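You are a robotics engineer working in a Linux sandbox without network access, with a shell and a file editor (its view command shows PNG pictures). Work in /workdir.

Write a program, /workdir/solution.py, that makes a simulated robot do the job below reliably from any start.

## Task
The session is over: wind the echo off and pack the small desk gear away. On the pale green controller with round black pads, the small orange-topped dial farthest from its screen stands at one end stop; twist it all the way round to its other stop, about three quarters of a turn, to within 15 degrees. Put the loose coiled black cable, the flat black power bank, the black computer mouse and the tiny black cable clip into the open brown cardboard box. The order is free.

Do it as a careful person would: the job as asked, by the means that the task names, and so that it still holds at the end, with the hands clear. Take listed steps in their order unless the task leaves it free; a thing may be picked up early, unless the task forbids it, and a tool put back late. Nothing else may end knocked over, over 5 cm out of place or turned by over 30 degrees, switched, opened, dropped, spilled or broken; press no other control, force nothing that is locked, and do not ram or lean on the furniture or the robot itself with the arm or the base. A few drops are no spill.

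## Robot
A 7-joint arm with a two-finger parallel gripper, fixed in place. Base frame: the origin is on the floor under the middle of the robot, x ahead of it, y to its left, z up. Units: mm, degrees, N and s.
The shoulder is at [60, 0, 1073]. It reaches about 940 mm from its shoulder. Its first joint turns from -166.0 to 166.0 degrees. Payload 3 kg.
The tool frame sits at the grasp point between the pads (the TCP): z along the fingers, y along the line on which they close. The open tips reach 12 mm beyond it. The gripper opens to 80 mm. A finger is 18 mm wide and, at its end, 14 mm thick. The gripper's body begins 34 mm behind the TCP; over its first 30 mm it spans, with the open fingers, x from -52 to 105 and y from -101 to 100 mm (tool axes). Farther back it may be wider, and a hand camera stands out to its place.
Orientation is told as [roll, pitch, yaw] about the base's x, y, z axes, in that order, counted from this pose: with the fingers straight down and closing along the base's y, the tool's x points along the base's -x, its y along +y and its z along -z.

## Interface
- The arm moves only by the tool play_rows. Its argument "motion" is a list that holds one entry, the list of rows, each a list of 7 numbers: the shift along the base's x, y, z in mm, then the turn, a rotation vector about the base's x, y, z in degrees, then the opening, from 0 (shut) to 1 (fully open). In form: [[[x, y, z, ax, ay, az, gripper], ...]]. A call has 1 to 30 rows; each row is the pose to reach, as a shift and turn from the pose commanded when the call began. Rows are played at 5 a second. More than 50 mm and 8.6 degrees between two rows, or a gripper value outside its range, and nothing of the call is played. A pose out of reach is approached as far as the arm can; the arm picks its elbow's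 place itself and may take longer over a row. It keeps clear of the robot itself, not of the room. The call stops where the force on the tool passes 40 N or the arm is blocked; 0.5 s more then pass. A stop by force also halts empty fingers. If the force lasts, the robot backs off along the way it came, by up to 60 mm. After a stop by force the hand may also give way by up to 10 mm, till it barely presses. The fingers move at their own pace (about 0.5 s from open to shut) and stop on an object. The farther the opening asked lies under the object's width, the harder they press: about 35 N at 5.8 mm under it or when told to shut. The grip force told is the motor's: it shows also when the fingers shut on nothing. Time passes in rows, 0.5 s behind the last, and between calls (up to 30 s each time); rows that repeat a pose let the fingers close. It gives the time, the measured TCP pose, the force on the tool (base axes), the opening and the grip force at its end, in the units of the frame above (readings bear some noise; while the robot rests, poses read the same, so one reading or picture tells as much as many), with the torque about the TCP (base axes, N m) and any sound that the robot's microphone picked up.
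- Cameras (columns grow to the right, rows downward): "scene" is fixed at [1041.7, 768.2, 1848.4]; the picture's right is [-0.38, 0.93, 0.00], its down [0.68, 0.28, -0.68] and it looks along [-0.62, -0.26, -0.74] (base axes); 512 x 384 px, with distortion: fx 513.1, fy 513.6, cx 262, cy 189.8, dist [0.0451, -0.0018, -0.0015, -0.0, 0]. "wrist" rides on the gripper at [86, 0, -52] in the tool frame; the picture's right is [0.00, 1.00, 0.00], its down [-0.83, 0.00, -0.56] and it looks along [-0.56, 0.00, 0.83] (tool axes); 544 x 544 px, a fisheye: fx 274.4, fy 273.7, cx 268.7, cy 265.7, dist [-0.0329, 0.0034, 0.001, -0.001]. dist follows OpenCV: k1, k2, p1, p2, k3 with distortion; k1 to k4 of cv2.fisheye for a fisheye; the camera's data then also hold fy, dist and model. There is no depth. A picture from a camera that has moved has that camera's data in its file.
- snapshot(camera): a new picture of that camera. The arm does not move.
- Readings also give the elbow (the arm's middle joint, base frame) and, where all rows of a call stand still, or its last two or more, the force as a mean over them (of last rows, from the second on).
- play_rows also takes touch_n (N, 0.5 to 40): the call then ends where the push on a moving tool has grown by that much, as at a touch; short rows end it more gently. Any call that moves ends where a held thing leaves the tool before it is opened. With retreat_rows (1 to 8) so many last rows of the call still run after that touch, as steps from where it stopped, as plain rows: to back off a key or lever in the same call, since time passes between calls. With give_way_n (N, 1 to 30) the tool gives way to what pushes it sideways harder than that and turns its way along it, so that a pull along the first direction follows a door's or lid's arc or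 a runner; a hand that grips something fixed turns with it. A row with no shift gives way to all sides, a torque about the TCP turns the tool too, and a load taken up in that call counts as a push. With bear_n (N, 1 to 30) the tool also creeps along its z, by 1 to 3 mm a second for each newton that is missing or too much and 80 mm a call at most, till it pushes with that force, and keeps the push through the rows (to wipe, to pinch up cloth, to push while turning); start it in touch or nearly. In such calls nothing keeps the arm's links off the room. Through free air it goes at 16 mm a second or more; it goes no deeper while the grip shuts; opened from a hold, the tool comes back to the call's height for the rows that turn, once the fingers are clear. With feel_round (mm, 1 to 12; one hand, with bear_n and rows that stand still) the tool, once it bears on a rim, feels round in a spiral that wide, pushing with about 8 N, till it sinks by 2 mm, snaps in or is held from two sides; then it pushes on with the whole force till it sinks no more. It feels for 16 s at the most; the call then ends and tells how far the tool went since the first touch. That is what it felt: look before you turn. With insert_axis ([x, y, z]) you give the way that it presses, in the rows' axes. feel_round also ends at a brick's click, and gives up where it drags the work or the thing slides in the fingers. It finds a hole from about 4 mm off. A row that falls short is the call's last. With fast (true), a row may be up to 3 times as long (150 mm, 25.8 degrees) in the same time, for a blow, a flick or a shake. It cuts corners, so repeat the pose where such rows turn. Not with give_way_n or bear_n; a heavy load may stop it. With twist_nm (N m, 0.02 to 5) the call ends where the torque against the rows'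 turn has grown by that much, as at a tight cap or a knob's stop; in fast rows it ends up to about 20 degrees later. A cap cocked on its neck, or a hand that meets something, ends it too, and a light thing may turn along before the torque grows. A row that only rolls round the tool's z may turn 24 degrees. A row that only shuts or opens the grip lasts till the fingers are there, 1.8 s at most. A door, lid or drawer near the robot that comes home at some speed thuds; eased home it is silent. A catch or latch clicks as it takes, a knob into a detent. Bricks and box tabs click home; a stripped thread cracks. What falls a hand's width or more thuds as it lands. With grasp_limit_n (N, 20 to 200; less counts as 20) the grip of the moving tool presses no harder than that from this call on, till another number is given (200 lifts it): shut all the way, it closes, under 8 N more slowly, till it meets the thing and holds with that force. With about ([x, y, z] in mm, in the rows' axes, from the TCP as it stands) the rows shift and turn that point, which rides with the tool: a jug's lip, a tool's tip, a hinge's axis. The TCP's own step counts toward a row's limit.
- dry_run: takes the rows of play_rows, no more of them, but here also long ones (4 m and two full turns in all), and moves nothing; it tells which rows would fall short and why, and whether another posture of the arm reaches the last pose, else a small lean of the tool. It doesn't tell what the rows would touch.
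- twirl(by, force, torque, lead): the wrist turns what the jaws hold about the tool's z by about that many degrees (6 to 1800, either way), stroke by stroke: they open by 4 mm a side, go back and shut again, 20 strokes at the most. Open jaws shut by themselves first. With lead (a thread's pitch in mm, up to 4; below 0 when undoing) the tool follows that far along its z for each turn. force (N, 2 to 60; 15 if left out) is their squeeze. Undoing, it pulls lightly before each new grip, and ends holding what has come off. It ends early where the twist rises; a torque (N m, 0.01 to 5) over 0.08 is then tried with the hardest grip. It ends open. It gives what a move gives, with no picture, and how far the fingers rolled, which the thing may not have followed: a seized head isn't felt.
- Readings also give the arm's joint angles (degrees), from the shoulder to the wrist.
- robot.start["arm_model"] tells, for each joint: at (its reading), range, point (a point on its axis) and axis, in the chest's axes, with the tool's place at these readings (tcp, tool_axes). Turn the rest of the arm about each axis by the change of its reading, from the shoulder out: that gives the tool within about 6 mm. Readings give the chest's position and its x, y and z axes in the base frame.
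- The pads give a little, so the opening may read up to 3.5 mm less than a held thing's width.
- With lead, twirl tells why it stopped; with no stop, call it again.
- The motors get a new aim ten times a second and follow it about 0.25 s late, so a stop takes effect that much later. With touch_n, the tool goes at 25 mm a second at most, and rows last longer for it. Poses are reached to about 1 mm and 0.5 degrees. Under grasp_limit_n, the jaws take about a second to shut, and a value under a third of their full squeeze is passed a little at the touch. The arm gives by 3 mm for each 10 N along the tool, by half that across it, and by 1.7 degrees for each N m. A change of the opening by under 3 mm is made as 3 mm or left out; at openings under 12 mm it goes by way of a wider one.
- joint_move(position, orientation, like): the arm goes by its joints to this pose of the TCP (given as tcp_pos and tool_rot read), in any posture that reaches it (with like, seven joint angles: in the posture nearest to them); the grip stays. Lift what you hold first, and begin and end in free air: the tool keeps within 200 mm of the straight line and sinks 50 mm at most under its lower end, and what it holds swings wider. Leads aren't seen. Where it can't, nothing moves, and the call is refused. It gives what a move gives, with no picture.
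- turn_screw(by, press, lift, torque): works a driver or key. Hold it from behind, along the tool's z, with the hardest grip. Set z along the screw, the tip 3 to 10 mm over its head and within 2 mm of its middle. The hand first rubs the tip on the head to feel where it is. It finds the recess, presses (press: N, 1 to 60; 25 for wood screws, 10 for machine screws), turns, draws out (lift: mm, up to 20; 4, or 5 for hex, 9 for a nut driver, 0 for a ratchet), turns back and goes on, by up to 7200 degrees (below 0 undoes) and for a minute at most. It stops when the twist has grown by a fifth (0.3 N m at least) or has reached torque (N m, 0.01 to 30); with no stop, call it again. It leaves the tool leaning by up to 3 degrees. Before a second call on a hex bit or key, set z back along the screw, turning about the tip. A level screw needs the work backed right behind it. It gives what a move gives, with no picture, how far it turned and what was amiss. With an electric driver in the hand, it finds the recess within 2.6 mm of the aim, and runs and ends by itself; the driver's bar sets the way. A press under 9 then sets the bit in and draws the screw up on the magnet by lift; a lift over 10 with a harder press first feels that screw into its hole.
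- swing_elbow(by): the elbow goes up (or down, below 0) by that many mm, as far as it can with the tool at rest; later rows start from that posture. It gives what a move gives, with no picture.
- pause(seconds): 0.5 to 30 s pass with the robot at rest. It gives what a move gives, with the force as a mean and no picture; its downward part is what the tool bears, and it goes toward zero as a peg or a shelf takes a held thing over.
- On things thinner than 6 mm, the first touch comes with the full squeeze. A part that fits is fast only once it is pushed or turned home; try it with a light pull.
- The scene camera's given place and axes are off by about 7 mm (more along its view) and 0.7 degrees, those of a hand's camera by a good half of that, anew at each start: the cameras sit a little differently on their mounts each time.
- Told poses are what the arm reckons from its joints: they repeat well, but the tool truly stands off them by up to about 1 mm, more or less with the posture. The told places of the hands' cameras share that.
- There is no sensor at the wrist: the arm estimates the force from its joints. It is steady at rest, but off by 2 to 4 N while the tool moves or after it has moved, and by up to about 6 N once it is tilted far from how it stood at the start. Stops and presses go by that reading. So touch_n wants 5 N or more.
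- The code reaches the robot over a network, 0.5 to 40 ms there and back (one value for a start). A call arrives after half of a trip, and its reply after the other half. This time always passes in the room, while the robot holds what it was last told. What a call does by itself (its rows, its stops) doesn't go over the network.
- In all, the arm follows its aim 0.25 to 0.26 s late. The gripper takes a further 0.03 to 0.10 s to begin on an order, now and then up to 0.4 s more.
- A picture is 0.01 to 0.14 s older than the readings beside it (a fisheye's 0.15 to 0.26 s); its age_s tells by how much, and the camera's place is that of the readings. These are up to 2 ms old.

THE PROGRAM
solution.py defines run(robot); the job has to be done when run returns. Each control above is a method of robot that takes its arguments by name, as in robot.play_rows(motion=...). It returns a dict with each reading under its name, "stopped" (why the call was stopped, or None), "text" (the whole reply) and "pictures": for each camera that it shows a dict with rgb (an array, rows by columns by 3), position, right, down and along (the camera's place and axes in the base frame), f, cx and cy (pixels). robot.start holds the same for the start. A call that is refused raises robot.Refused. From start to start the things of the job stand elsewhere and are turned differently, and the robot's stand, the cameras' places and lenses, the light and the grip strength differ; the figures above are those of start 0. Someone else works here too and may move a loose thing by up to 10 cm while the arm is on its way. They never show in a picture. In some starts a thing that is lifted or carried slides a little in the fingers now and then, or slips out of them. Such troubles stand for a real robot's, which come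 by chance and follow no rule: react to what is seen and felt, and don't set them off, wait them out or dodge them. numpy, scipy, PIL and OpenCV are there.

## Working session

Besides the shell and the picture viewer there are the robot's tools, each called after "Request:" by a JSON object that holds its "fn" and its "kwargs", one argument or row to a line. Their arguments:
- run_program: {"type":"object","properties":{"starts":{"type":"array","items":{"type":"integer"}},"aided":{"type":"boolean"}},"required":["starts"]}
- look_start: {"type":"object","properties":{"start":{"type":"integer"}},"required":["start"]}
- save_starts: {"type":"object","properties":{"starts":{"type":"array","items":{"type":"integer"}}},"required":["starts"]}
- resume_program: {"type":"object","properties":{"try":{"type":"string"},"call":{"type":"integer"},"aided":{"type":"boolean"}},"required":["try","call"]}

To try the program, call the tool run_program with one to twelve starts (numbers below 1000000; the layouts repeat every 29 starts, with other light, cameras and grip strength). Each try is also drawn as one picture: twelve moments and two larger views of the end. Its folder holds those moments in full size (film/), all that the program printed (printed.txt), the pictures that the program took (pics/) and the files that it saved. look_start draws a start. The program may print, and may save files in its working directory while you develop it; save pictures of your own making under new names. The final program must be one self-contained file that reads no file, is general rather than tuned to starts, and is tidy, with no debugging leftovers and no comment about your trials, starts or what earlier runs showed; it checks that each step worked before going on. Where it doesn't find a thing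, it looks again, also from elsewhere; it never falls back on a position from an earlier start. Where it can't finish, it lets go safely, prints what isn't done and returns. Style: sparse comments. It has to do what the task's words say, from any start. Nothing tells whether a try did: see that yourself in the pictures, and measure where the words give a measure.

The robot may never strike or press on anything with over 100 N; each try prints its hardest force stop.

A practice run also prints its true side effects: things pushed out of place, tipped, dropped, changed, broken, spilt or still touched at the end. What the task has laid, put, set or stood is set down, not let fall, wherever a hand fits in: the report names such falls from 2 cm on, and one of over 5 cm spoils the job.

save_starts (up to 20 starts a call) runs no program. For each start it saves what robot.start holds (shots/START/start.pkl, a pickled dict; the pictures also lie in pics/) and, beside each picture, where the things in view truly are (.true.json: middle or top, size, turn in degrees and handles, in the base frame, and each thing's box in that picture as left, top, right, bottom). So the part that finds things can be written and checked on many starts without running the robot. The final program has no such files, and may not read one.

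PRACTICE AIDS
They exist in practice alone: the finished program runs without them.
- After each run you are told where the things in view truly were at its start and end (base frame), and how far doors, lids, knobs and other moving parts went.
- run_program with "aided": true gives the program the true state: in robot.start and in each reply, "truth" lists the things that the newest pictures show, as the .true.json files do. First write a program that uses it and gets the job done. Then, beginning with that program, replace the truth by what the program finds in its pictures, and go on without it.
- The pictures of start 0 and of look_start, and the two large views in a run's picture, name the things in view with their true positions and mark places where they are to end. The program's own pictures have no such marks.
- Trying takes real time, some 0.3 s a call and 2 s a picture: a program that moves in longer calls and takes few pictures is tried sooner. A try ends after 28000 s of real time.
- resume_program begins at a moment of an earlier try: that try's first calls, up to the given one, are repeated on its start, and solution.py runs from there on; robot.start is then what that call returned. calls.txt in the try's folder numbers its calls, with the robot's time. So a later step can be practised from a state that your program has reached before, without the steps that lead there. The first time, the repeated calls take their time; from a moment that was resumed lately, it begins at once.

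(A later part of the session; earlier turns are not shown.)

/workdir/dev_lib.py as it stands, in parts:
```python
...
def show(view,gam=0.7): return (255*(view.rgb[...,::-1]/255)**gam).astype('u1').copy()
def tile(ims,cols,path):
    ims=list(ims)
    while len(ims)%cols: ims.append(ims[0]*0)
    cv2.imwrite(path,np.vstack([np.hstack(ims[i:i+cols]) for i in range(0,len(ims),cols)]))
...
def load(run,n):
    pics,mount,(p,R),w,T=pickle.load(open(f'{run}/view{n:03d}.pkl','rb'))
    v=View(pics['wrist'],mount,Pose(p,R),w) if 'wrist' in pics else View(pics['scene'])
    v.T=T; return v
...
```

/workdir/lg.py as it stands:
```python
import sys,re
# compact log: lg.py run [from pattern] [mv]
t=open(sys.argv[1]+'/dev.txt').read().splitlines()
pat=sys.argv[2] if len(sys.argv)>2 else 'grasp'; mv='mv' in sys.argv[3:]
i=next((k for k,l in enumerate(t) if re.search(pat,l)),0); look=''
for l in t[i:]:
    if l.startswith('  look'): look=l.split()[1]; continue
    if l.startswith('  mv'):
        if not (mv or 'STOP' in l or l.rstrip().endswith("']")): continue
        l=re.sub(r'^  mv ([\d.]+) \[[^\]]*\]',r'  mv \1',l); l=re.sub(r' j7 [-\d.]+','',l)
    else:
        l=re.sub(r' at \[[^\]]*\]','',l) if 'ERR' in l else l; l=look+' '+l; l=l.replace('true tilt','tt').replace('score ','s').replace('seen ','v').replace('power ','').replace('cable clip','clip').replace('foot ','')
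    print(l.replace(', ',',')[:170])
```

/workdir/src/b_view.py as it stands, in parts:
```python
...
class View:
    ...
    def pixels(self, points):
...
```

Request:
{"fn": "run_program", "kwargs": {
  "starts": [1,5,8,10,12,14],
  "aided": true
}}

```text
start 1: the program ran to its end; ended at 299 s after 132 calls; force stops 0; side effects: none; picture: runs/013_start1/film.png
truly, at the start (base frame, mm): pad controller echo dial middle [621.0, 255.0, 768.0], turned to 270.0 degrees (shut 0.0, open 270.0); coiled cable middle [353.0, 558.0, 747.0], turned 45.0 degrees; tape box middle [202.0, 484.0, 771.0], turned -45.0 degrees; power bank middle [284.0, 633.0, 753.0], turned -44.0 degrees; computer mouse middle [83.0, 616.0, 761.0], turned 27.0 degrees; cable clip middle [276.0, 769.0, 751.0], turned -27.0 degrees; pad controller pad eight middle [476.0, 285.0, 762.0], slid to -0.0 (shut 0.0, open 2.0); pad controller pad nine middle [504.0, 244.0, 762.0], slid to -0.0 (shut 0.0, open 2.0); pad controller pad fourteen middle [528.0, 291.0, 762.0], slid to -0.0 (shut 0.0, open 2.0); pad controller pad four middle [452.0, 238.0, 762.0], slid to -0.0 (shut 0.0, open 2.0); pad controller pad thirteen middle [499.0, 332.0, 762.0], slid to -0.0 (shut 0.0, open 2.0); pad controller pad three middle [424.0, 279.0, 762.0], slid to -0.0 (shut 0.0, open 2.0); pad controller pad seven middle [447.0, 326.0, 762.0], slid to -0.0 (shut 0.0, open 2.0); pad controller pad fifteen middle [556.0, 250.0, 762.0], slid to -0.0 (shut 0.0, open 2.0); pad controller pitch dial middle [568.0, 331.0, 768.0], turned to 100.0 degrees (shut 0.0, open 270.0); pad controller pad five middle [481.0, 197.0, 762.0], slid to -0.0 (shut 0.0, open 2.0)
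truly, at the end (base frame, mm): pad controller echo dial middle [620.0, 255.0, 768.0], turned to 0.1 degrees (shut 0.0, open 270.0); coiled cable middle [226.0, 460.0, 751.0], turned 99.0 degrees; tape box middle [202.0, 484.0, 771.0], turned -45.0 degrees; power bank middle [223.0, 461.0, 771.0], turned -135.0 degrees; computer mouse middle [158.0, 532.0, 765.0], turned -44.0 degrees; cable clip middle [229.0, 509.0, 763.0], turned -43.0 degrees; computer mouse scroll wheel middle [175.0, 553.0, 771.0], turned to -0.0 degrees (shut 0.0, open 360.0); charging pad middle [150.0, 786.0, 745.0], turned -45.0 degrees; midi keyboard middle g key middle [335.0, 840.0, 794.0], turned to -0.0 degrees (shut 0.0, open 3.0); midi keyboard middle d key middle [281.0, 886.0, 794.0], turned to -0.0 degrees (shut 0.0, open 3.0); midi keyboard middle a key middle [351.0, 823.0, 794.0], turned to -0.0 degrees (shut 0.0, open 3.0); midi keyboard middle f key middle [322.0, 862.0, 794.0], turned to -0.0 degrees (shut 0.0, open 3.0); midi keyboard middle e key middle [308.0, 877.0, 794.0], turned to -0.0 degrees (shut 0.0, open 3.0); midi keyboard middle b key middle [374.0, 810.0, 794.0], turned to -0.0 degrees (shut 0.0, open 3.0); midi keyboard middle c key middle [272.0, 912.0, 794.0], turned to -0.0 degrees (shut 0.0, open 3.0); midi keyboard high d key middle [398.0, 770.0, 794.0], turned to -0.0 degrees (shut 0.0, open 3.0)
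truly, parts that move: pad controller echo dial turns from 0 (shut) to 270 (open) degrees: 270 at the start, -0 to 270 on the way, 0.1 at the end; pad controller pad eight slides from 0 (shut) to 2 (open) mm: -0 at the start, -0 to -0 on the way, -0 at the end; pad controller pad nine slides from 0 (shut) to 2 (open) mm: -0 at the start, -0 to -0 on the way, -0 at the end; pad controller pad fourteen slides from 0 (shut) to 2 (open) mm: -0 at the start, -0 to -0 on the way, -0 at the end; pad controller pad four slides from 0 (shut) to 2 (open) mm: -0 at the start, -0 to -0 on the way, -0 at the end; pad controller pad thirteen slides from 0 (shut) to 2 (open) mm: -0 at the start, -0 to -0 on the way, -0 at the end; pad controller pad three slides from 0 (shut) to 2 (open) mm: -0 at the start, -0 to -0 on the way, -0 at the end; pad controller pad seven slides from 0 (shut) to 2 (open) mm: -0 at the start, -0 to -0 on the way, -0 at the end

start 5: the program ran to its end; ended at 315 s after 152 calls; force stops 0; side effects: none; picture: runs/013_start5/film.png
truly, at the start (base frame, mm): pad controller echo dial middle [621.0, 326.0, 768.0], turned to 270.0 degrees (shut 0.0, open 270.0); coiled cable middle [353.0, 629.0, 747.0], turned 45.0 degrees; tape box middle [201.0, 555.0, 771.0], turned -45.0 degrees; power bank middle [256.0, 808.0, 753.0], turned -45.0 degrees; computer mouse middle [99.0, 710.0, 761.0], turned -51.0 degrees; cable clip middle [16.0, 776.0, 751.0], turned -110.0 degrees; pad controller rec key middle [310.0, 399.0, 762.0], slid to -0.0 (shut 0.0, open 2.0); pad controller stop key middle [325.0, 377.0, 762.0], slid to -0.0 (shut 0.0, open 2.0); pad controller pad one middle [366.0, 432.0, 762.0], slid to -0.0 (shut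 0.0, open 2.0); pad controller play key middle [340.0, 356.0, 762.0], slid to -0.0 (shut 0.0, open 2.0); pad controller undo key middle [355.0, 335.0, 762.0], slid to -0.0 (shut 0.0, open 2.0); pad controller pad two middle [395.0, 391.0, 762.0], slid to -0.0 (shut 0.0, open 2.0); pad controller pad six middle [418.0, 438.0, 762.0], slid to -0.0 (shut 0.0, open 2.0); pad controller save key middle [370.0, 313.0, 762.0], slid to -0.0 (shut 0.0, open 2.0); pad controller roll pad middle [389.0, 326.0, 762.0], slid to -0.0 (shut 0.0, open 2.0); pad controller pad three middle [423.0, 350.0, 762.0], slid to -0.0 (shut 0.0, open 2.0)
truly, at the end (base frame, mm): pad controller echo dial middle [621.0, 326.0, 768.0], turned to 0.0 degrees (shut 0.0, open 270.0); coiled cable middle [179.0, 575.0, 751.0], turned -12.0 degrees; tape box middle [201.0, 555.0, 771.0], turned -45.0 degrees; power bank middle [177.0, 575.0, 771.0], turned 44.0 degrees; computer mouse middle [250.0, 510.0, 765.0], turned -47.0 degrees; cable clip middle [234.0, 578.0, 763.0], turned -135.0 degrees; computer keyboard right key middle [-49.0, 849.0, 747.0], slid to -0.0 (shut 0.0, open 2.0); computer keyboard up key middle [-37.0, 867.0, 748.0], slid to -0.0 (shut 0.0, open 2.0); computer keyboard close bracket key middle [-14.0, 902.0, 751.0], slid to -0.0 (shut 0.0, open 2.0); computer keyboard enter key middle [-34.0, 890.0, 750.0], slid to -0.0 (shut 0.0, open 2.0); computer keyboard down key middle [-67.0, 861.0, 747.0], slid to -0.0 (shut 0.0, open 2.0); computer keyboard slash key middle [-55.0, 879.0, 748.0], slid to -0.0 (shut 0.0, open 2.0); computer keyboard delete key middle [-2.0, 919.0, 753.0], slid to -0.0 (shut 0.0, open 2.0); computer keyboard open bracket key middle [-32.0, 914.0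, 751.0], slid to -0.0 (shut 0.0, open 2.0); computer keyboard left key middle [-85.0, 873.0, 747.0], slid to -0.0 (shut 0.0, open 2.0); computer keyboard full stop key middle [-73.0, 891.0, 748.0], slid to -0.0 (shut 0.0, open 2.0)
truly, parts that move: pad controller echo dial turns from 0 (shut) to 270 (open) degrees: 270 at the start, -0 to 270 on the way, 0 at the end; pad controller rec key slides from 0 (shut) to 2 (open) mm: -0 at the start, -0 to -0 on the way, -0 at the end; pad controller stop key slides from 0 (shut) to 2 (open) mm: -0 at the start, -0 to -0 on the way, -0 at the end; pad controller pad one slides from 0 (shut) to 2 (open) mm: -0 at the start, -0 to -0 on the way, -0 at the end; pad controller play key slides from 0 (shut) to 2 (open) mm: -0 at the start, -0 to -0 on the way, -0 at the end; pad controller undo key slides from 0 (shut) to 2 (open) mm: -0 at the start, -0 to -0 on the way, -0 at the end; pad controller pad two slides from 0 (shut) to 2 (open) mm: -0 at the start, -0 to -0 on the way, -0 at the end; pad controller pad six slides from 0 (shut) to 2 (open) mm: -0 at the start, -0 to -0 on the way, -0 at the end
Not done, cable clip: there is no room to grasp the cable clip

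start 8: the program ran to its end; ended at 341 s after 151 calls; force stops 0; side effects: none; picture: runs/013_start8/film.png
truly, at the start (base frame, mm): pad controller echo dial middle [586.0, 290.0, 768.0], turned to 270.0 degrees (shut 0.0, open 270.0); coiled cable middle [322.0, 566.0, 747.0], turned -137.0 degrees; tape box middle [166.0, 520.0, 771.0], turned -45.0 degrees; power bank middle [276.0, 650.0, 753.0], turned -31.0 degrees; computer mouse middle [-2.0, 672.0, 761.0], turned -147.0 degrees; cable clip middle [23.0, 764.0, 751.0], turned -93.0 degrees; pad controller pad two middle [360.0, 355.0, 762.0], slid to -0.0 (shut 0.0, open 2.0); pad controller pad three middle [388.0, 314.0, 762.0], slid to -0.0 (shut 0.0, open 2.0); pad controller roll pad middle [354.0, 290.0, 762.0], slid to -0.0 (shut 0.0, open 2.0); pad controller undo key middle [319.0, 299.0, 762.0], slid to -0.0 (shut 0.0, open 2.0); pad controller play key middle [305.0, 321.0, 762.0], slid to -0.0 (shut 0.0, open 2.0); pad controller save key middle [334.0, 278.0, 762.0], slid to -0.0 (shut 0.0, open 2.0); pad controller pad seven middle [412.0, 361.0, 762.0], slid to -0.0 (shut 0.0, open 2.0); pad controller stop key middle [290.0, 342.0, 762.0], slid to -0.0 (shut 0.0, open 2.0); pad controller pad one middle [331.0, 396.0, 762.0], slid to -0.0 (shut 0.0, open 2.0); pad controller pad six middle [383.0, 402.0, 762.0], slid to -0.0 (shut 0.0, open 2.0)
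truly, at the end (base frame, mm): pad controller echo dial middle [586.0, 290.0, 768.0], turned to 0.0 degrees (shut 0.0, open 270.0); coiled cable middle [140.0, 536.0, 751.0], turned -85.0 degrees; tape box middle [167.0, 519.0, 771.0], turned -45.0 degrees; power bank middle [147.0, 541.0, 771.0], turned -135.0 degrees; computer mouse middle [211.0, 470.0, 765.0], turned 135.0 degrees; cable clip middle [133.0, 494.0, 763.0], turned -135.0 degrees; computer keyboard up key middle [-72.0, 831.0, 748.0], slid to -0.0 (shut 0.0, open 2.0); computer keyboard close bracket key middle [-49.0, 867.0, 751.0], slid to -0.0 (shut 0.0, open 2.0); computer keyboard right key middle [-84.0, 814.0, 747.0], slid to -0.0 (shut 0.0, open 2.0); computer keyboard enter key middle [-69.0, 855.0, 750.0], slid to -0.0 (shut 0.0, open 2.0); computer keyboard delete key middle [-37.0, 884.0, 753.0], slid to -0.0 (shut 0.0, open 2.0); computer keyboard slash key middle [-90.0, 844.0, 748.0], slid to -0.0 (shut 0.0, open 2.0); computer keyboard open bracket key middle [-67.0, 879.0, 751.0], slid to -0.0 (shut 0.0, open 2.0); computer keyboard down key middle [-102.0, 826.0, 747.0], slid to -0.0 (shut 0.0, open 2.0); computer keyboard minus key middle [-55.0, 896.0, 753.0], slid to -0.0 (shut 0.0, open 2.0); computer keyboard semicolon key middle [-96.0, 873.0, 750.0], slid to -0.0 (shut 0.0, open 2.0)
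truly, parts that move: pad controller echo dial turns from 0 (shut) to 270 (open) degrees: 270 at the start, -0 to 270 on the way, 0 at the end; pad controller pad two slides from 0 (shut) to 2 (open) mm: -0 at the start, -0 to -0 on the way, -0 at the end; pad controller pad three slides from 0 (shut) to 2 (open) mm: -0 at the start, -0 to -0 on the way, -0 at the end; pad controller roll pad slides from 0 (shut) to 2 (open) mm: -0 at the start, -0 to -0 on the way, -0 at the end; pad controller undo key slides from 0 (shut) to 2 (open) mm: -0 at the start, -0 to -0 on the way, -0 at the end; pad controller play key slides from 0 (shut) to 2 (open) mm: -0 at the start, -0 to -0 on the way, -0 at the end; pad controller save key slides from 0 (shut) to 2 (open) mm: -0 at the start, -0 to -0 on the way, -0 at the end; pad controller pad seven slides from 0 (shut) to 2 (open) mm: -0 at the start, -0 to -0 on the way, -0 at the end
Not done, cable clip: there is no room to grasp the cable clip

start 10: the program ran to its end; ended at 318 s after 144 calls; force stops 0; side effects: none; picture: runs/013_start10/film.png
truly, at the start (base frame, mm): pad controller echo dial middle [586.0, 361.0, 768.0], turned to 270.0 degrees (shut 0.0, open 270.0); coiled cable middle [318.0, 664.0, 747.0], turned 45.0 degrees; tape box middle [166.0, 591.0, 771.0], turned -45.0 degrees; power bank middle [242.0, 750.0, 753.0], turned -86.0 degrees; computer mouse middle [38.0, 798.0, 761.0], turned 61.0 degrees; cable clip middle [122.0, 733.0, 751.0], turned -86.0 degrees; computer mouse scroll wheel middle [12.0, 809.0, 767.0], turned to -0.0 degrees (shut 0.0, open 360.0)
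truly, at the end (base frame, mm): pad controller echo dial middle [586.0, 361.0, 768.0], turned to 0.0 degrees (shut 0.0, open 270.0); coiled cable middle [180.0, 572.0, 751.0], turned -13.0 degrees; tape box middle [166.0, 591.0, 771.0], turned -45.0 degrees; power bank middle [188.0, 568.0, 771.0], turned -135.0 degrees; computer mouse middle [123.0, 639.0, 765.0], turned 137.0 degrees; computer keyboard right key middle [-84.0, 885.0, 747.0], slid to -0.0 (shut 0.0, open 2.0); computer keyboard down key middle [-102.0, 897.0, 747.0], slid to -0.0 (shut 0.0, open 2.0); computer keyboard up key middle [-73.0, 902.0, 748.0], slid to -0.0 (shut 0.0, open 2.0); computer keyboard slash key middle [-91.0, 914.0, 748.0], slid to -0.0 (shut 0.0, open 2.0); computer keyboard left key middle [-120.0, 909.0, 747.0], slid to -0.0 (shut 0.0, open 2.0); computer keyboard enter key middle [-70.0, 926.0, 750.0], slid to -0.0 (shut 0.0, open 2.0); computer keyboard full stop key middle [-108.0, 926.0, 748.0], slid to -0.0 (shut 0.0, open 2.0); computer keyboard right alt key middle [-138.0, 921.0, 747.0], slid to -0.0 (shut 0.0, open 2.0); computer keyboard close bracket key middle [-49.0, 937.0, 751.0], slid to -0.0 (shut 0.0, open 2.0); computer keyboard semicolon key middle [-97.0, 944.0, 750.0], slid to -0.0 (shut 0.0, open 2.0); computer keyboard comma key middle [-126.0, 938.0, 748.0], slid to -0.0 (shut 0.0, open 2.0)
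truly, parts that move: pad controller echo dial turns from 0 (shut) to 270 (open) degrees: 270 at the start, -0 to 270 on the way, 0 at the end; computer mouse scroll wheel turns from 0 (shut) to 360 (open) degrees: -0 at the start, -0 to -0 on the way, -0 at the end; pad controller pad seven slides from 0 (shut) to 2 (open) mm: -0 at the start, -0 to -0 on the way, -0 at the end; pad controller pad thirteen slides from 0 (shut) to 2 (open) mm: -0 at the start, -0 to -0 on the way, -0 at the end; pad controller pad eight slides from 0 (shut) to 2 (open) mm: -0 at the start, -0 to -0 on the way, -0 at the end; pad controller pad twelve slides from 0 (shut) to 2 (open) mm: -0 at the start, -0 to -0 on the way, -0 at the end; pad controller pad fourteen slides from 0 (shut) to 2 (open) mm: -0 at the start, -0 to -0 on the way, -0 at the end; pad controller pad three slides from 0 (shut) to 2 (open) mm: -0 at the start, -0 to -0 on the way, -0 at the end
Not done, cable clip: there is no room to grasp the cable clip

start 12: the program ran to its end; ended at 364 s after 165 calls; force stops 0; side effects: none; picture: runs/013_start12/film.png
truly, at the start (base frame, mm): pad controller echo dial middle [621.0, 255.0, 768.0], turned to 270.0 degrees (shut 0.0, open 270.0); coiled cable middle [364.0, 520.0, 747.0], turned -133.0 degrees; tape box middle [202.0, 484.0, 771.0], turned -45.0 degrees; power bank middle [293.0, 629.0, 753.0], turned -78.0 degrees; computer mouse middle [34.0, 630.0, 761.0], turned 115.0 degrees; cable clip middle [267.0, 777.0, 751.0], turned 67.0 degrees; computer mouse scroll wheel middle [10.0, 616.0, 767.0], turned to -0.0 degrees (shut 0.0, open 360.0); pad controller rec key middle [310.0, 328.0, 762.0], slid to -0.0 (shut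 0.0, open 2.0); computer keyboard right key middle [-49.0, 779.0, 747.0], slid to -0.0 (shut 0.0, open 2.0); computer keyboard up key middle [-37.0, 796.0, 748.0], slid to -0.0 (shut 0.0, open 2.0); charging pad middle [150.0, 786.0, 745.0], turned -45.0 degrees; computer keyboard down key middle [-67.0, 791.0, 747.0], slid to -0.0 (shut 0.0, open 2.0); pad controller stop key middle [325.0, 306.0, 762.0], slid to -0.0 (shut 0.0, open 2.0); computer keyboard slash key middle [-55.0, 808.0, 748.0], slid to -0.0 (shut 0.0, open 2.0); pad controller pad one middle [366.0, 361.0, 762.0], slid to -0.0 (shut 0.0, open 2.0); computer keyboard enter key middle [-34.0, 820.0, 750.0], slid to -0.0 (shut 0.0, open 2.0)
truly, at the end (base frame, mm): pad controller echo dial middle [621.0, 255.0, 768.0], turned to 0.0 degrees (shut 0.0, open 270.0); coiled cable middle [214.0, 466.0, 751.0], turned -25.0 degrees; tape box middle [203.0, 483.0, 771.0], turned -45.0 degrees; power bank middle [229.0, 465.0, 771.0], turned -137.0 degrees; computer mouse middle [156.0, 529.0, 765.0], turned 135.0 degrees; cable clip middle [189.0, 442.0, 769.0], turned 46.0 degrees; charging pad middle [150.0, 786.0, 745.0], turned -45.0 degrees; computer mouse scroll wheel middle [139.0, 507.0, 771.0], turned to 0.0 degrees (shut 0.0, open 360.0); midi keyboard middle g key middle [335.0, 840.0, 794.0], turned to -0.0 degrees (shut 0.0, open 3.0); midi keyboard middle d key middle [281.0, 886.0, 794.0], turned to -0.0 degrees (shut 0.0, open 3.0); midi keyboard middle a key middle [351.0, 823.0, 794.0], turned to -0.0 degrees (shut 0.0, open 3.0); midi keyboard middle f key middle [322.0, 862.0, 794.0], turned to -0.0 degrees (shut 0.0, open 3.0); midi keyboard middle e key middle [308.0, 877.0,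 794.0], turned to -0.0 degrees (shut 0.0, open 3.0); midi keyboard middle b key middle [374.0, 810.0, 794.0], turned to -0.0 degrees (shut 0.0, open 3.0); midi keyboard high d key middle [398.0, 770.0, 794.0], turned to -0.0 degrees (shut 0.0, open 3.0); midi keyboard high c key middle [388.0, 796.0, 794.0], turned to -0.0 degrees (shut 0.0, open 3.0)
truly, parts that move: pad controller echo dial turns from 0 (shut) to 270 (open) degrees: 270 at the start, -0 to 270 on the way, 0 at the end; computer mouse scroll wheel turns from 0 (shut) to 360 (open) degrees: -0 at the start, -0 to -0 on the way, 0 at the end; pad controller rec key slides from 0 (shut) to 2 (open) mm: -0 at the start, -0 to -0 on the way, -0 at the end; computer keyboard right key slides from 0 (shut) to 2 (open) mm: -0 at the start, -0 to -0 on the way, -0 at the end; computer keyboard up key slides from 0 (shut) to 2 (open) mm: -0 at the start, -0 to -0 on the way, -0 at the end; computer keyboard down key slides from 0 (shut) to 2 (open) mm: -0 at the start, -0 to -0 on the way, -0 at the end; pad controller stop key slides from 0 (shut) to 2 (open) mm: -0 at the start, -0 to -0 on the way, -0 at the end; computer keyboard slash key slides from 0 (shut) to 2 (open) mm: -0 at the start, -0 to -0 on the way, -0 at the end

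start 14: the program ran to its end; ended at 500 s after 221 calls; force stops 0; side effects: none; picture: runs/013_start14/film.png
truly, at the start (base frame, mm): pad controller echo dial middle [669.0, -209.0, 768.0], turned to 270.0 degrees (shut 0.0, open 270.0); coiled cable middle [681.0, 207.0, 747.0], turned 118.0 degrees; tape box middle [535.0, 250.0, 771.0], turned -90.0 degrees; power bank middle [730.0, 320.0, 753.0], turned -90.0 degrees; computer mouse middle [497.0, 442.0, 761.0], turned 6.0 degrees; cable clip middle [807.0, 388.0, 751.0], turned 24.0 degrees
truly, at the end (base frame, mm): pad controller echo dial middle [669.0, -209.0, 768.0], turned to 0.0 degrees (shut 0.0, open 270.0); coiled cable middle [539.0, 223.0, 751.0], turned 54.0 degrees; tape box middle [542.0, 257.0, 771.0], turned -90.0 degrees; power bank middle [540.0, 227.0, 771.0], turned 0.0 degrees; computer mouse middle [545.0, 323.0, 765.0], turned -90.0 degrees; cable clip middle [807.0, 387.0, 751.0], turned 9.0 degrees; computer mouse scroll wheel middle [573.0, 325.0, 771.0], turned to 0.1 degrees (shut 0.0, open 360.0); charging pad middle [712.0, 500.0, 745.0], turned -90.0 degrees; midi keyboard middle g key middle [881.0, 407.0, 794.0], turned to -0.0 degrees (shut 0.0, open 3.0); midi keyboard middle a key middle [881.0, 384.0, 794.0], turned to -0.0 degrees (shut 0.0, open 3.0); midi keyboard middle d key middle [876.0, 478.0, 794.0], turned to -0.0 degrees (shut 0.0, open 3.0); midi keyboard middle f key middle [887.0, 432.0, 794.0], turned to -0.0 degrees (shut 0.0, open 3.0); midi keyboard middle e key middle [888.0, 453.0, 794.0], turned to -0.0 degrees (shut 0.0, open 3.0); midi keyboard middle b key middle [887.0, 359.0, 794.0], turned to -0.0 degrees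 (shut 0.0, open 3.0); midi keyboard high d key middle [876.0, 313.0, 794.0], turned to -0.0 degrees (shut 0.0, open 3.0); midi keyboard high c key middle [888.0, 338.0, 794.0], turned to -0.0 degrees (shut 0.0, open 3.0)
truly, parts that move: pad controller echo dial turns from 0 (shut) to 270 (open) degrees: 270 at the start, -0 to 270 on the way, 0 at the end; pad controller pad eight slides from 0 (shut) to 2 (open) mm: -0 at the start, -0 to -0 on the way, -0 at the end; pad controller pad thirteen slides from 0 (shut) to 2 (open) mm: -0 at the start, -0 to -0 on the way, -0 at the end; pad controller pad seven slides from 0 (shut) to 2 (open) mm: -0 at the start, -0 to -0 on the way, -0 at the end; pad controller pad fourteen slides from 0 (shut) to 2 (open) mm: -0 at the start, -0 to -0 on the way, -0 at the end; pad controller pad three slides from 0 (shut) to 2 (open) mm: -0 at the start, -0 to -0 on the way, -0 at the end; pad controller pad nine slides from 0 (shut) to 2 (open) mm: -0 at the start, -0 to -0 on the way, -0 at the end; pad controller pad twelve slides from 0 (shut) to 2 (open) mm: -0 at the start, -0 to -0 on the way, -0 at the end
Not done, cable clip: the cable clip could not be grasped
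```

```bash
cd /workdir; for s in 5 8 10; do echo == $s; python lg.py runs/013_start$s "grasp cable clip" | grep -E "clip|TROUBLE|END|down,|STOP" | grep -v "search .* None" | cut -c1-150 | head -16; python lg.py runs/013_start$s END; done
```

```text
== 5
 grasp clip [ 16.3 774.7 757.7] 68 0 34 0.0
29 follow clip yaw -109.4 tilt 0.0 s0.97 v1.00 ERR [0.9,-0.3,0.5] 0.6 tt 0 [740.0,763.0]
29 grasp clip [ 16.5 774.7 757.7] 71 0 34 0.4
30 follow clip yaw -109.4 tilt 0.0 s0.00 v1.00 ERR [-77.1,-31.3,0.5] 2.6 tt 0 [740.0,763.0]
30 search clip yaw 26.2 tilt 90.0 s0.49 v1.00 ERR [69.0,11.5,-0.0] 138.2 tt 0 [740.0,763.0]
30 grasp clip [ 16.5 774.7 757.7] 71 0 34 0.0
31 follow clip yaw -109.4 tilt 0.0 s0.00 v1.00 ERR [-77.1,-31.3,0.5] 2.6 tt 0 [740.0,763.0]
31 search clip yaw -112.1 tilt 0.0 s0.97 v1.00 ERR [1.2,-0.7,0.5] -0.1 tt 0 [740.0,763.0]
31 grasp clip [ 94.4 804.2 757.4] 68 12 34 8.0
32 follow clip yaw -111.6 tilt 0.0 s0.92 v1.00 ERR [0.6,-0.9,0.5] 0.4 tt 0 [740.0,763.0]
32 grasp clip [ 93.7 804.  757.4] 68 12 34 3.2
33 follow clip yaw -112.7 tilt 0.0 s0.80 v1.00 ERR [1.4,-0.5,0.5] -0.7 tt 0 [740.0,763.0]
34 spot clip [233.9 577.1 769.6] 45 0 1.5 11 [ 2.  2.  0. 11.]
35 spot clip [233.9 577.1 769.6] 45 0 1.5 10 [ 2.  2.  0. 11.]
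35    down,fall 1.6
36 follow clip yaw -137.1 tilt 0.0 s0.98 v0.28 ERR [0.1,-1.5,-0.5] -2.1 tt 0 [751.0,774.0]
 END | mouse [66.0,3.0,765.0] tt0 top 787.0 | bank [-31.0,-3.0,771.0] tt0 top 784.0 | clip [7.0,40.0,763.0] tt0 top 774.0 | cable [-30.0,-1.0,751.0] tt0 top 758.0
== 8
 grasp clip [ 24.1 766.  757.7] 87 0 34 0.0
31 follow clip yaw -92.6 tilt 0.0 s0.92 v1.00 ERR [1.2,1.5,0.5] 0.4 tt 0 [740.0,763.0]
31 grasp clip [ 24.2 764.5 757.7] 87 0 34 0.3
32 follow clip yaw -93.7 tilt 0.0 s0.85 v1.00 ERR [1.1,3.0,0.5] -0.7 tt 0 [740.0,763.0]
33 spot clip [133.2 493.8 769.6] 45 0 0.5 14 [0.5 0.5 0.  8. ]
34 spot clip [133.2 493.8 769.6] 45 0 0.5 14 [0.5 0.5 0.  8. ]
34    down,fall 0.0
35 follow clip yaw -135.4 tilt 0.0 s0.00 v0.00 ERR [-0.3,0.3,-0.5] -0.4 tt 0 [751.0,774.0]
38 search clip yaw -139.9 tilt 0.0 s0.84 v1.00 ERR [-101.4,549.8,-11.5] -4.9 tt 0 [751.0,774.0]
39 follow clip yaw -130.4 tilt 0.0 s0.57 v1.00 ERR [-100.7,552.9,-11.5] 4.6 tt 0 [751.0,774.0]
39 search clip yaw -172.2 tilt 90.0 s0.63 v1.00 ERR [-101.4,542.8,-15.0] -37.2 tt 0 [751.0,774.0]
39 drag clip None
39 TROUBLE there is no room to grasp the clip
40 follow clip yaw -138.9 tilt 0.0 s0.56 v1.00 ERR [-100.8,551.3,-11.5] -3.9 tt 0 [751.0,774.0]
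40 search clip yaw -214.4 tilt 0.0 s0.59 v1.00 ERR [-199.6,478.8,-11.5] -79.4 tt 0 [751.0,774.0]
40 drag clip None
 END | mouse [66.0,-4.0,765.0] tt0 top 787.0 | bank [-30.0,1.0,771.0] tt0 top 784.0 | clip [-6.0,-42.0,763.0] tt0 top 774.0 | cable [-31.0,-7.0,751.0] tt0 top 758.0
== 10
 grasp clip [122.6 733.6 760.4] -268 12 34 7.5
28 follow clip yaw -86.1 tilt 0.0 s0.92 v1.00 ERR [0.1,0.9,0.5] -0.1 tt 0 [740.0,763.0]
28 grasp clip [122.1 734.1 760.4] -266 12 34 8.1
29 follow clip yaw -86.0 tilt 0.0 s0.87 v0.89 ERR [-0.1,1.3,0.5] 0.0 tt 0 [740.0,763.0]
30 spot clip [232.6 585.2 769.7] -135 0 0.5 13 [ 2.  2.  0. 11.]
31 spot clip [232.6 585.2 769.7] -135 0 0.5 11 [ 2.  2.  0. 11.]
31    down,fall 1.8
32 follow clip yaw 57.6 tilt 0.0 s0.60 v0.43 ERR [-2.2,-8.1,0.5] 8.6 tt 28 [744.0,776.0]
35 search clip yaw -112.1 tilt 0.0 s0.74 v1.50 ERR [-204.0,517.1,-8.5] -161.1 tt 28 [744.0,776.0]
36 follow clip yaw -107.5 tilt 0.0 s0.42 v0.40 ERR [-215.4,517.7,-8.5] -156.5 tt 28 [744.0,776.0]
36 search clip yaw -209.6 tilt 0.0 s0.58 v1.00 ERR [-311.8,458.8,-8.5] 101.4 tt 28 [744.0,776.0]
36 drag clip None
36 TROUBLE there is no room to grasp the clip
37 follow clip yaw -212.1 tilt 0.0 s0.55 v1.00 ERR [-316.7,461.8,-8.5] 98.9 tt 28 [744.0,776.0]
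37 search clip yaw -13.7 tilt 0.0 s0.59 v0.71 ERR [-267.3,430.2,-8.5] -62.7 tt 28 [744.0,776.0]
37 drag clip None
 END | mouse [-64.0,4.0,765.0] tt0 top 787.0 | bank [32.0,-1.0,771.0] tt0 top 784.0 | cable [23.0,-4.0,751.0] tt0 top 758.0
```

```bash
cd /workdir; python lg.py runs/013_start14 "grasp" | grep -E "grasp|spot|TROUBLE|END|down,|STOP|drag|aside|follow box|place" | cut -c1-150 | head -70
```

```text
11 grasp mouse [497.3 437.8 763.6] -263 6 80 8.0
12 grasp mouse [496.5 437.6 763.6] -263 6 80 8.2
  mv 125.6 [496.4,437.9,814.5] [0.1,6.0,97.0] w 0.0 26.9 F [0.3,0.3,-0.1]  STOP stopped in row 5: the held thing left the tool; the commanded pose is 
14 TROUBLE the mouse slipped out of the fingers
18 grasp mouse [493.7 434.1 763.6] -269 6 80 8.0
19 grasp mouse [494.  434.5 763.6] -268 6 80 8.3
21 spot mouse [527.6 277.  770. ] 7 0 6.5 16 [6.5 6.5 0.  8. ]
22 place box yaw 89.1 tilt 0.0 s0.68 v0.67 ERR [0.3,-0.0,0.0] -0.9 tt 0 [740.0,802.0]
22 spot mouse [528.4 276.5 770.2] 7 0 6.5 12 [ 8.  8.  0. 10.]
22    down,fall 6.2
23 follow box yaw 89.8 tilt 0.0 s0.66 v0.97 ERR [-1.4,-0.1,-0.0] -0.2 tt 0 [740.0,802.0]
24 follow box yaw 89.9 tilt 0.0 s0.64 v0.97 ERR [-0.6,-0.3,-0.0] -0.1 tt 0 [740.0,802.0]
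24 grasp cable [702.2 216.1 755.7] -207 0 28 0.2
25 grasp cable [702.5 218.1 755.7] -207 0 28 0.7
27 spot cable [548.4 207.7 770.2] -258 0 7.5 12 [ 7.5  7.5  0.  12. ]
28 place box yaw 89.9 tilt 0.0 s0.55 v0.55 ERR [-0.4,1.3,0.0] -0.1 tt 0 [740.0,802.0]
28 spot cable [549.  199.9 770.4] 87 0 3.5 9 [ 7.  7.  0. 13.]
29 place box yaw 89.9 tilt 0.0 s0.45 v0.54 ERR [-0.7,1.2,0.0] -0.1 tt 0 [740.0,802.0]
29 spot cable [550.2 201.  770.2] 90 0 2.5 9 [ 8.  8.  0. 14.]
29    down,fall 2.1
30 follow box yaw 89.8 tilt 0.0 s0.63 v0.96 ERR [-0.6,-0.7,-0.0] -0.2 tt 0 [740.0,802.0]
30 grasp bank [729.9 319.3 760.7] 0 0 68 0.0
31 grasp bank [731.7 320.2 760.7] 0 0 68 0.4
33 spot bank [534.4 222.  777. ] 90 0 0.0 25 [25. 18.  7.  9.]
34 place box yaw 89.9 tilt 0.0 s0.67 v0.52 ERR [-1.0,0.4,-0.0] -0.1 tt 0 [740.0,802.0]
34 spot bank [533.4 220.6 777.1] 90 0 0.0 24 [25. 18.  7.  9.]
  mv 282.9 [533.3,220.8,778.6] [0.1,0.1,89.7] w 49.8 40.3 F [0.6,0.7,-2.1] {'touch_n': 7} STOP stopped in row 13: the force on the tool changed by as 
34    down,fall 1.5
35 follow box yaw 89.8 tilt 0.0 s0.63 v0.98 ERR [-0.5,-0.6,-0.0] -0.2 tt 0 [740.0,802.0]
35 grasp clip [805.6 386.4 759.2] -169 28 42 26.5
36 grasp clip [803.1 387.9 758.4] -166 35 42 18.1
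37 grasp clip [803.6 388.6 759.2] -176 28 42 28.7
38 grasp clip [804.4 389.4 759.2] -174 28 42 26.7
39 TROUBLE the clip could not be grasped
39 grasp clip [803.2 389.2 757.4] -174 42 42 29.8
40 grasp clip [801.3 389.1 757.4] -175 42 34 27.7
  mv 335.1 [806.2,394.1,781.9] [-0.8,42.9,-175.5] w 34.2 0.1 F [-0.7,-0.3,0.4] {'touch_n': 8} STOP stopped in row 8: the arm was blocked (forearm on s
41 grasp clip [802.4 389.7 759.2] -185 28 42 25.9
42 grasp clip [802.  390.2 758.4] -184 35 42 29.0
43 TROUBLE the clip could not be grasped
43 grasp clip [802.1 389.1 764.4] -171 35 34 38.1
44 grasp clip [802.  388.8 764.4] -173 35 42 37.8
45 grasp clip [803.4 389.  765.9] -173 20 42 36.2
46 grasp clip [802.6 390.7 762.2] -182 28 42 43.7
47 TROUBLE the clip could not be grasped
47 grasp clip [801.5 389.3 763.4] -163 42 42 43.1
48 grasp clip [803.  388.  763.4] -163 42 42 42.6
  mv 407.5 [806.8,392.4,779.8] [-1.3,43.3,-163.9] w 41.8 0.1 F [0.5,2.3,1.4] {'touch_n': 8} STOP stopped in row 7: the arm was blocked (forearm on som
49 grasp clip [804.  388.9 762.2] -165 28 42 43.1
50 grasp clip [804.1 388.7 762.2] -166 28 42 43.1
51 TROUBLE the clip could not be grasped
51 grasp clip [803.5 388.2 761.2] -178 36 26 46.4
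52 grasp clip [799.8 389.6 759.2] -194 28 42 36.1
53 grasp clip [799.8 388.2 762.2] 16 28 34 33.0
54 grasp clip [806.2 386.5 765.2] 9 28 42 51.4
55 TROUBLE the clip could not be grasped
56 follow box yaw 89.5 tilt 0.0 s0.95 v0.92 ERR [-1.1,-0.8,-0.0] -0.5 tt 0 [740.0,802.0]
60 END | mouse [-66.0,3.0,765.0] tt0 top 787.0 | bank [30.0,-2.0,771.0] tt0 top 784.0 | clip [-130.0,265.0,751.0] tt0 top 763.0 | cable [34.0,-3.0,751
```

```bash
cd /workdir; python lg.py runs/013_start14 "grasp cable clip" mv | cut -c1-210 | head -48; grep -h "blocked" runs/013_start14/dev.txt | cut -c1-500; cat dev_lib.py
```

```text
 grasp clip [805.6 386.4 759.2] -169 28 42 26.5
  mv 292.7 [805.7,385.7,864.6] [0.1,27.9,-168.7] w 79.8 0.0 F [0.0,1.8,-0.8]   
36 follow clip yaw 24.3 tilt 0.0 s0.98 v1.00 ERR [-1.5,0.4,0.5] 0.3 tt 0 [740.0,763.0]
36 grasp clip [803.1 387.9 758.4] -166 35 42 18.1
  mv 294.4 [803.0,388.3,864.8] [-0.1,34.9,-165.7] w 41.8 0.1 F [-0.1,0.4,-0.3]   
  mv 298.4 [803.2,387.8,792.9] [-0.1,34.9,-165.7] w 41.8 0.0 F [0.6,0.2,1.0] {'touch_n': 8}  
37 follow clip yaw 23.9 tilt 0.0 s0.92 v1.00 ERR [-1.5,0.1,0.5] -0.1 tt 0 [740.0,763.0]
  mv 300.6 [803.2,387.9,758.0] [-0.1,34.9,-165.7] w 41.8 0.2 F [-0.7,1.2,0.5] {'touch_n': 8}  
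  mv 302.8 [803.2,388.0,758.0] [-0.2,34.9,-165.7] w 15.2 40.4 F [-0.7,1.2,0.5] {'grasp_limit_n': 200}  
  mv 304.1 [803.2,387.9,758.0] [-0.2,34.9,-165.7] w 42.2 0.0 F [-0.7,1.2,0.6] {'grasp_limit_n': 200}  
  mv 306.4 [803.2,388.0,865.7] [-0.1,34.9,-165.7] w 42.2 0.1 F [1.2,1.9,0.2]   
37 grasp clip [803.6 388.6 759.2] -176 28 42 28.7
  mv 309.4 [803.8,388.4,865.0] [0.1,28.1,-175.7] w 80.2 0.1 F [0.7,1.7,0.5]   
38 follow clip yaw 15.6 tilt 0.0 s0.98 v1.00 ERR [-0.7,0.4,0.5] 0.6 tt 0 [740.0,763.0]
38 grasp clip [804.4 389.4 759.2] -174 28 42 26.7
  mv 311.8 [804.5,388.9,864.8] [0.1,28.2,-174.3] w 42.2 0.1 F [1.1,0.2,-0.3]   
  mv 315.7 [804.6,389.2,793.2] [0.1,28.2,-174.3] w 42.2 0.0 F [0.1,0.4,-0.1] {'touch_n': 8}  
39 follow clip yaw 16.4 tilt 0.0 s0.86 v1.00 ERR [-1.4,0.0,0.5] 1.4 tt 0 [740.0,763.0]
  mv 318.0 [804.1,389.2,759.2] [0.1,28.1,-174.3] w 42.2 0.0 F [0.5,0.8,0.7] {'touch_n': 8}  
  mv 320.1 [804.0,389.3,759.3] [0.1,28.2,-174.3] w 14.8 39.6 F [0.6,1.0,0.9] {'grasp_limit_n': 200}  
  mv 321.5 [804.0,389.3,759.3] [0.1,28.2,-174.3] w 42.2 0.1 F [0.5,0.9,0.7] {'grasp_limit_n': 200}  
  mv 323.6 [803.9,389.3,864.3] [0.2,28.1,-174.3] w 42.2 0.1 F [0.2,1.5,-0.4]   
39 TROUBLE the clip could not be grasped
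39 grasp clip [803.2 389.2 757.4] -174 42 42 29.8
  mv 326.9 [803.8,389.5,864.9] [0.1,41.9,-174.4] w 80.2 0.0 F [-0.8,0.9,1.2]   
40 follow clip yaw 5.2 tilt 0.0 s0.94 v1.00 ERR [-1.7,0.4,0.5] 0.2 tt 0 [740.0,763.0]
40 grasp clip [801.3 389.1 757.4] -175 42 34 27.7
  mv 329.1 [801.9,388.7,864.9] [0.1,41.9,-174.9] w 34.2 0.1 F [-0.7,0.8,0.4]   
  mv 333.1 [801.3,389.2,793.4] [0.1,41.9,-174.9] w 34.2 0.0 F [-0.2,1.8,0.1] {'touch_n': 8}  
41 follow clip yaw 4.8 tilt 0.0 s0.90 v1.00 ERR [-1.8,0.4,0.5] -0.2 tt 0 [740.0,763.0]
  mv 335.1 [806.2,394.1,781.9] [-0.8,42.9,-175.5] w 34.2 0.1 F [-0.7,-0.3,0.4] {'touch_n': 8} STOP stopped in row 8: the arm was blocked (forearm on something outside); t
  mv 336.9 [805.2,392.7,861.8] [-0.6,42.6,-175.4] w 34.2 0.1 F [-1.2,2.0,0.6]   
41 grasp clip [802.4 389.7 759.2] -185 28 42 25.9
  mv 340.2 [801.4,388.6,861.9] [0.1,27.7,175.3] w 80.2 0.0 F [0.0,1.5,0.0]   
42 follow clip yaw 5.8 tilt 0.0 s0.97 v1.00 ERR [-1.6,0.8,0.5] 0.8 tt 0 [740.0,763.0]
42 grasp clip [802.  390.2 758.4] -184 35 42 29.0
  mv 342.9 [800.6,389.8,862.3] [0.4,34.6,176.0] w 42.2 0.1 F [0.5,-1.2,0.1]   
  mv 346.9 [801.1,389.3,789.6] [0.4,34.6,176.0] w 42.2 0.1 F [0.3,-0.2,0.0] {'touch_n': 8}  
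43 follow clip yaw 5.6 tilt 0.0 s0.94 v1.00 ERR [-2.0,0.8,0.5] 0.6 tt 0 [740.0,763.0]
  mv 349.1 [801.3,389.6,755.2] [0.4,34.6,176.0] w 42.2 0.8 F [0.4,-0.1,1.7] {'touch_n': 8}  
  mv 351.3 [801.3,389.5,755.4] [0.4,34.6,175.9] w 15.2 40.3 F [0.0,-0.2,1.2] {'grasp_limit_n': 200}  
  mv 352.6 [801.3,389.5,755.4] [0.4,34.6,175.9] w 42.2 0.0 F [0.1,-0.1,0.9] {'grasp_limit_n': 200}  
  mv 354.8 [801.1,389.2,864.9] [0.4,34.6,176.0] w 42.2 0.1 F [-0.6,0.9,-0.6]   
43 TROUBLE the clip could not be grasped
43 grasp clip [802.1 389.1 764.4] -171 35 34 38.1
  mv 358.7 [802.4,389.0,865.1] [-5.1,35.2,-174.2] w 80.2 0.1 F [-0.1,0.9,-0.1]   
44 follow clip yaw -3.2 tilt 0.0 s0.95 v1.00 ERR [-1.5,0.3,0.5] -0.2 tt 0 [740.0,763.0]
44 grasp clip [802.  388.8 764.4] -173 35 42 37.8
  mv 335.1 [801.3, 389.1, 757.4] [806.2, 394.1, 781.9] [-0.8, 42.9, -175.5] w 34.2 0.1 F [-0.7, -0.3, 0.4] j7 -128.7 {'touch_n': 8} STOP stopped in row 8: the arm was blocked (forearm on something outside); the commanded pose is now the measured one 
  mv 407.5 [803.0, 388.0, 763.4] [806.8, 392.4, 779.8] [-1.3, 43.3, -163.9] w 41.8 0.1 F [0.5, 2.3, 1.4] j7 -144.3 {'touch_n': 8} STOP stopped in row 7: the arm was blocked (forearm on something outside); the commanded pose is now the measured one 
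import glob,pickle,json
exec(''.join(open(f).read() for f in sorted(glob.glob('/workdir/src/*.py'))))
from dev_cam import truth,start,deskframe
def tool_of(pic):
    v=View(pic); s,c=0.5624,0.8269
    return v.told@Pose(CAMERA_AT,np.array([[0,1,0],[-c,0,-s],[-s,0,c]]).T).inverse()
def wview(r,mount=None,opening=80.):
    pic=r['pictures']['wrist']; return View(pic,mount,tool_of(pic),opening)
def show(view,gam=0.7): return (255*(view.rgb[...,::-1]/255)**gam).astype('u1').copy()
def tile(ims,cols,path):
    ims=list(ims)
    while len(ims)%cols: ims.append(ims[0]*0)
    cv2.imwrite(path,np.vstack([np.hstack(ims[i:i+cols]) for i in range(0,len(ims),cols)]))
NAMES={'computer mouse':MOUSE,'power bank':BANK,'cable clip':CLIP,'coiled cable':CABLE,'tape box':BOX}
def draw(im,view,shape,pose,col=(0,255,0),k=1):
    pts,_=outline(view,[pose(p) for p in shape.parts],pose.p[2],2.5)
    for u in view.pixels(pts): cv2.circle(im,tuple(np.round((u+0.5)*k-0.5).astype(int).tolist()),0,col,-1)
def err(shape,pose,t):
    P=Pose.flat(t['centre'],t['yaw']); c=np.array([0,0,t['size'][2]/2])
    return np.round(np.r_[(pose(c)-t['centre']),wrap(pose.yaw-t['yaw'],shape.period)],1).tolist()
dev_print=print
def load(run,n):
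    pics,mount,(p,R),w,T=pickle.load(open(f'{run}/view{n:03d}.pkl','rb'))
    v=View(pics['wrist'],mount,Pose(p,R),w) if 'wrist' in pics else View(pics['scene'])
    v.T=T; return v
def true_pose(v,name):
    t=v.T[name]; return Pose.flat(t['centre'],t['yaw'],t['foot_top_z'][0])
def overlay(run,n,names=('computer mouse','tape box','power bank'),k=1,inner=(97,62)):
    v=load(run,n); im=cv2.resize(show(v),None,fx=k,fy=k,interpolation=cv2.INTER_CUBIC)
    for nm in names:
        if nm in v.T:
            P=true_pose(v,nm); draw(im,v,NAMES[nm],P,k=k)
            if nm=='tape box':
                pts=np.vstack([sheet((-inner[0],inner[0]),(y,y),62,6) for y in (-inner[1],inner[1])]+[sheet((x,x),(-inner[1],inner[1]),62,6) for x in (-inner[0],inner[0])])
                for u in v.pixels(P(pts)): cv2.circle(im,tuple(np.round((u+0.5)*k-0.5).astype(int).tolist()),0,(255,0,255),-1)
    return im
```

View /workdir/runs/013_start14/film.png

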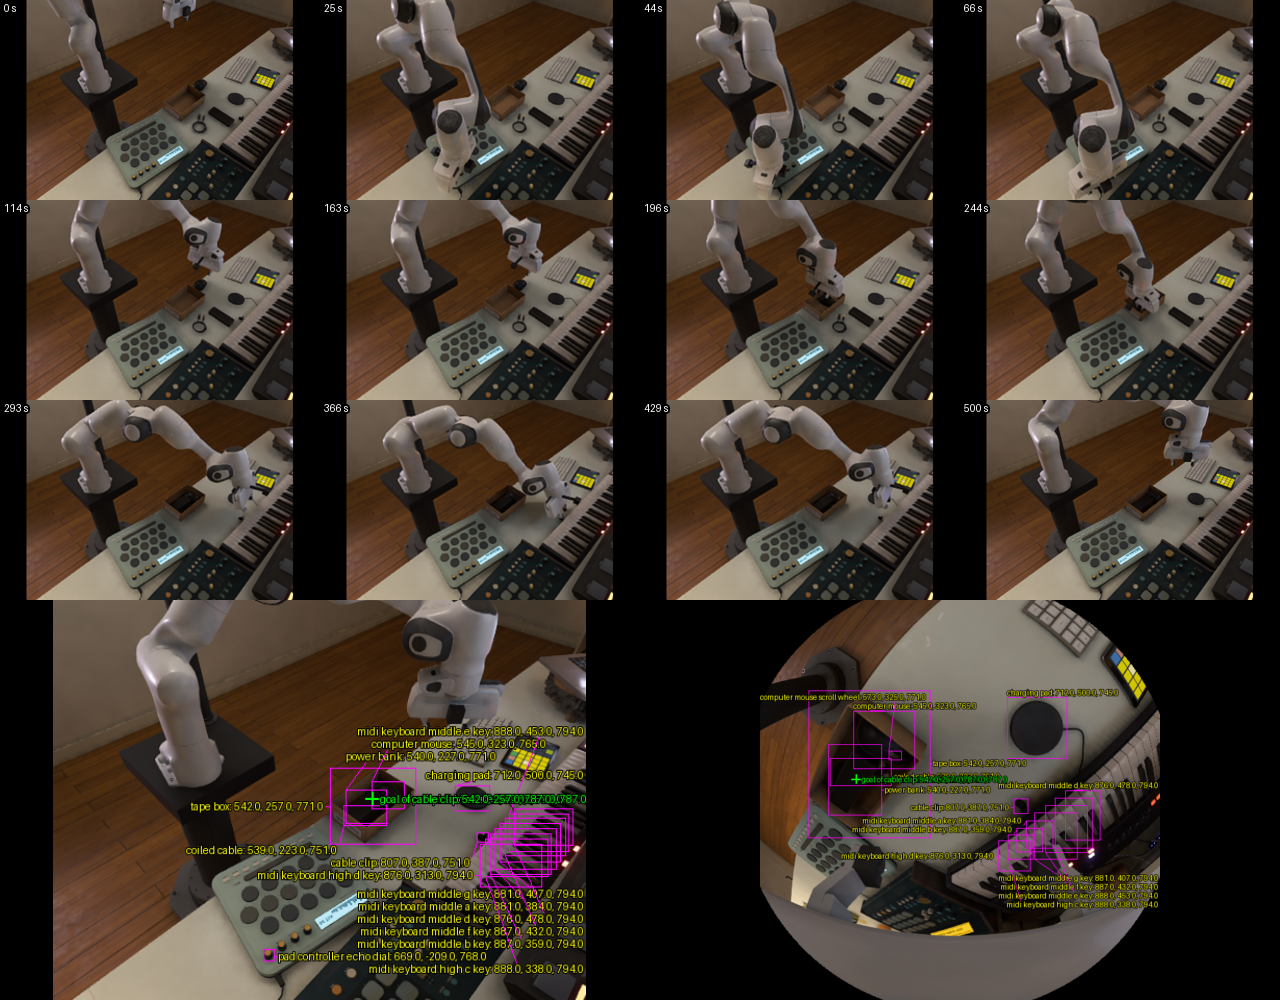

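```bash
cd /workdir; cat > o.py <<'EOF'
from dev_lib import *
ims=[]
for run,ns,p in (('runs/013_start8',(37,38,39),(133-101.4,494+549.8,751)),('runs/013_start10',(34,35,36),(232-204,585+517,751))):
    for n in ns:
        v=load(run,n); im=show(v); u=v.pixels(np.array(p)); cv2.circle(im,tuple(np.round(u).astype(int).tolist()),16,(0,0,255),1); ims.append(im)
tile(ims,3,'v/a.png')
EOF
python o.py
```

```text
(no output)
```

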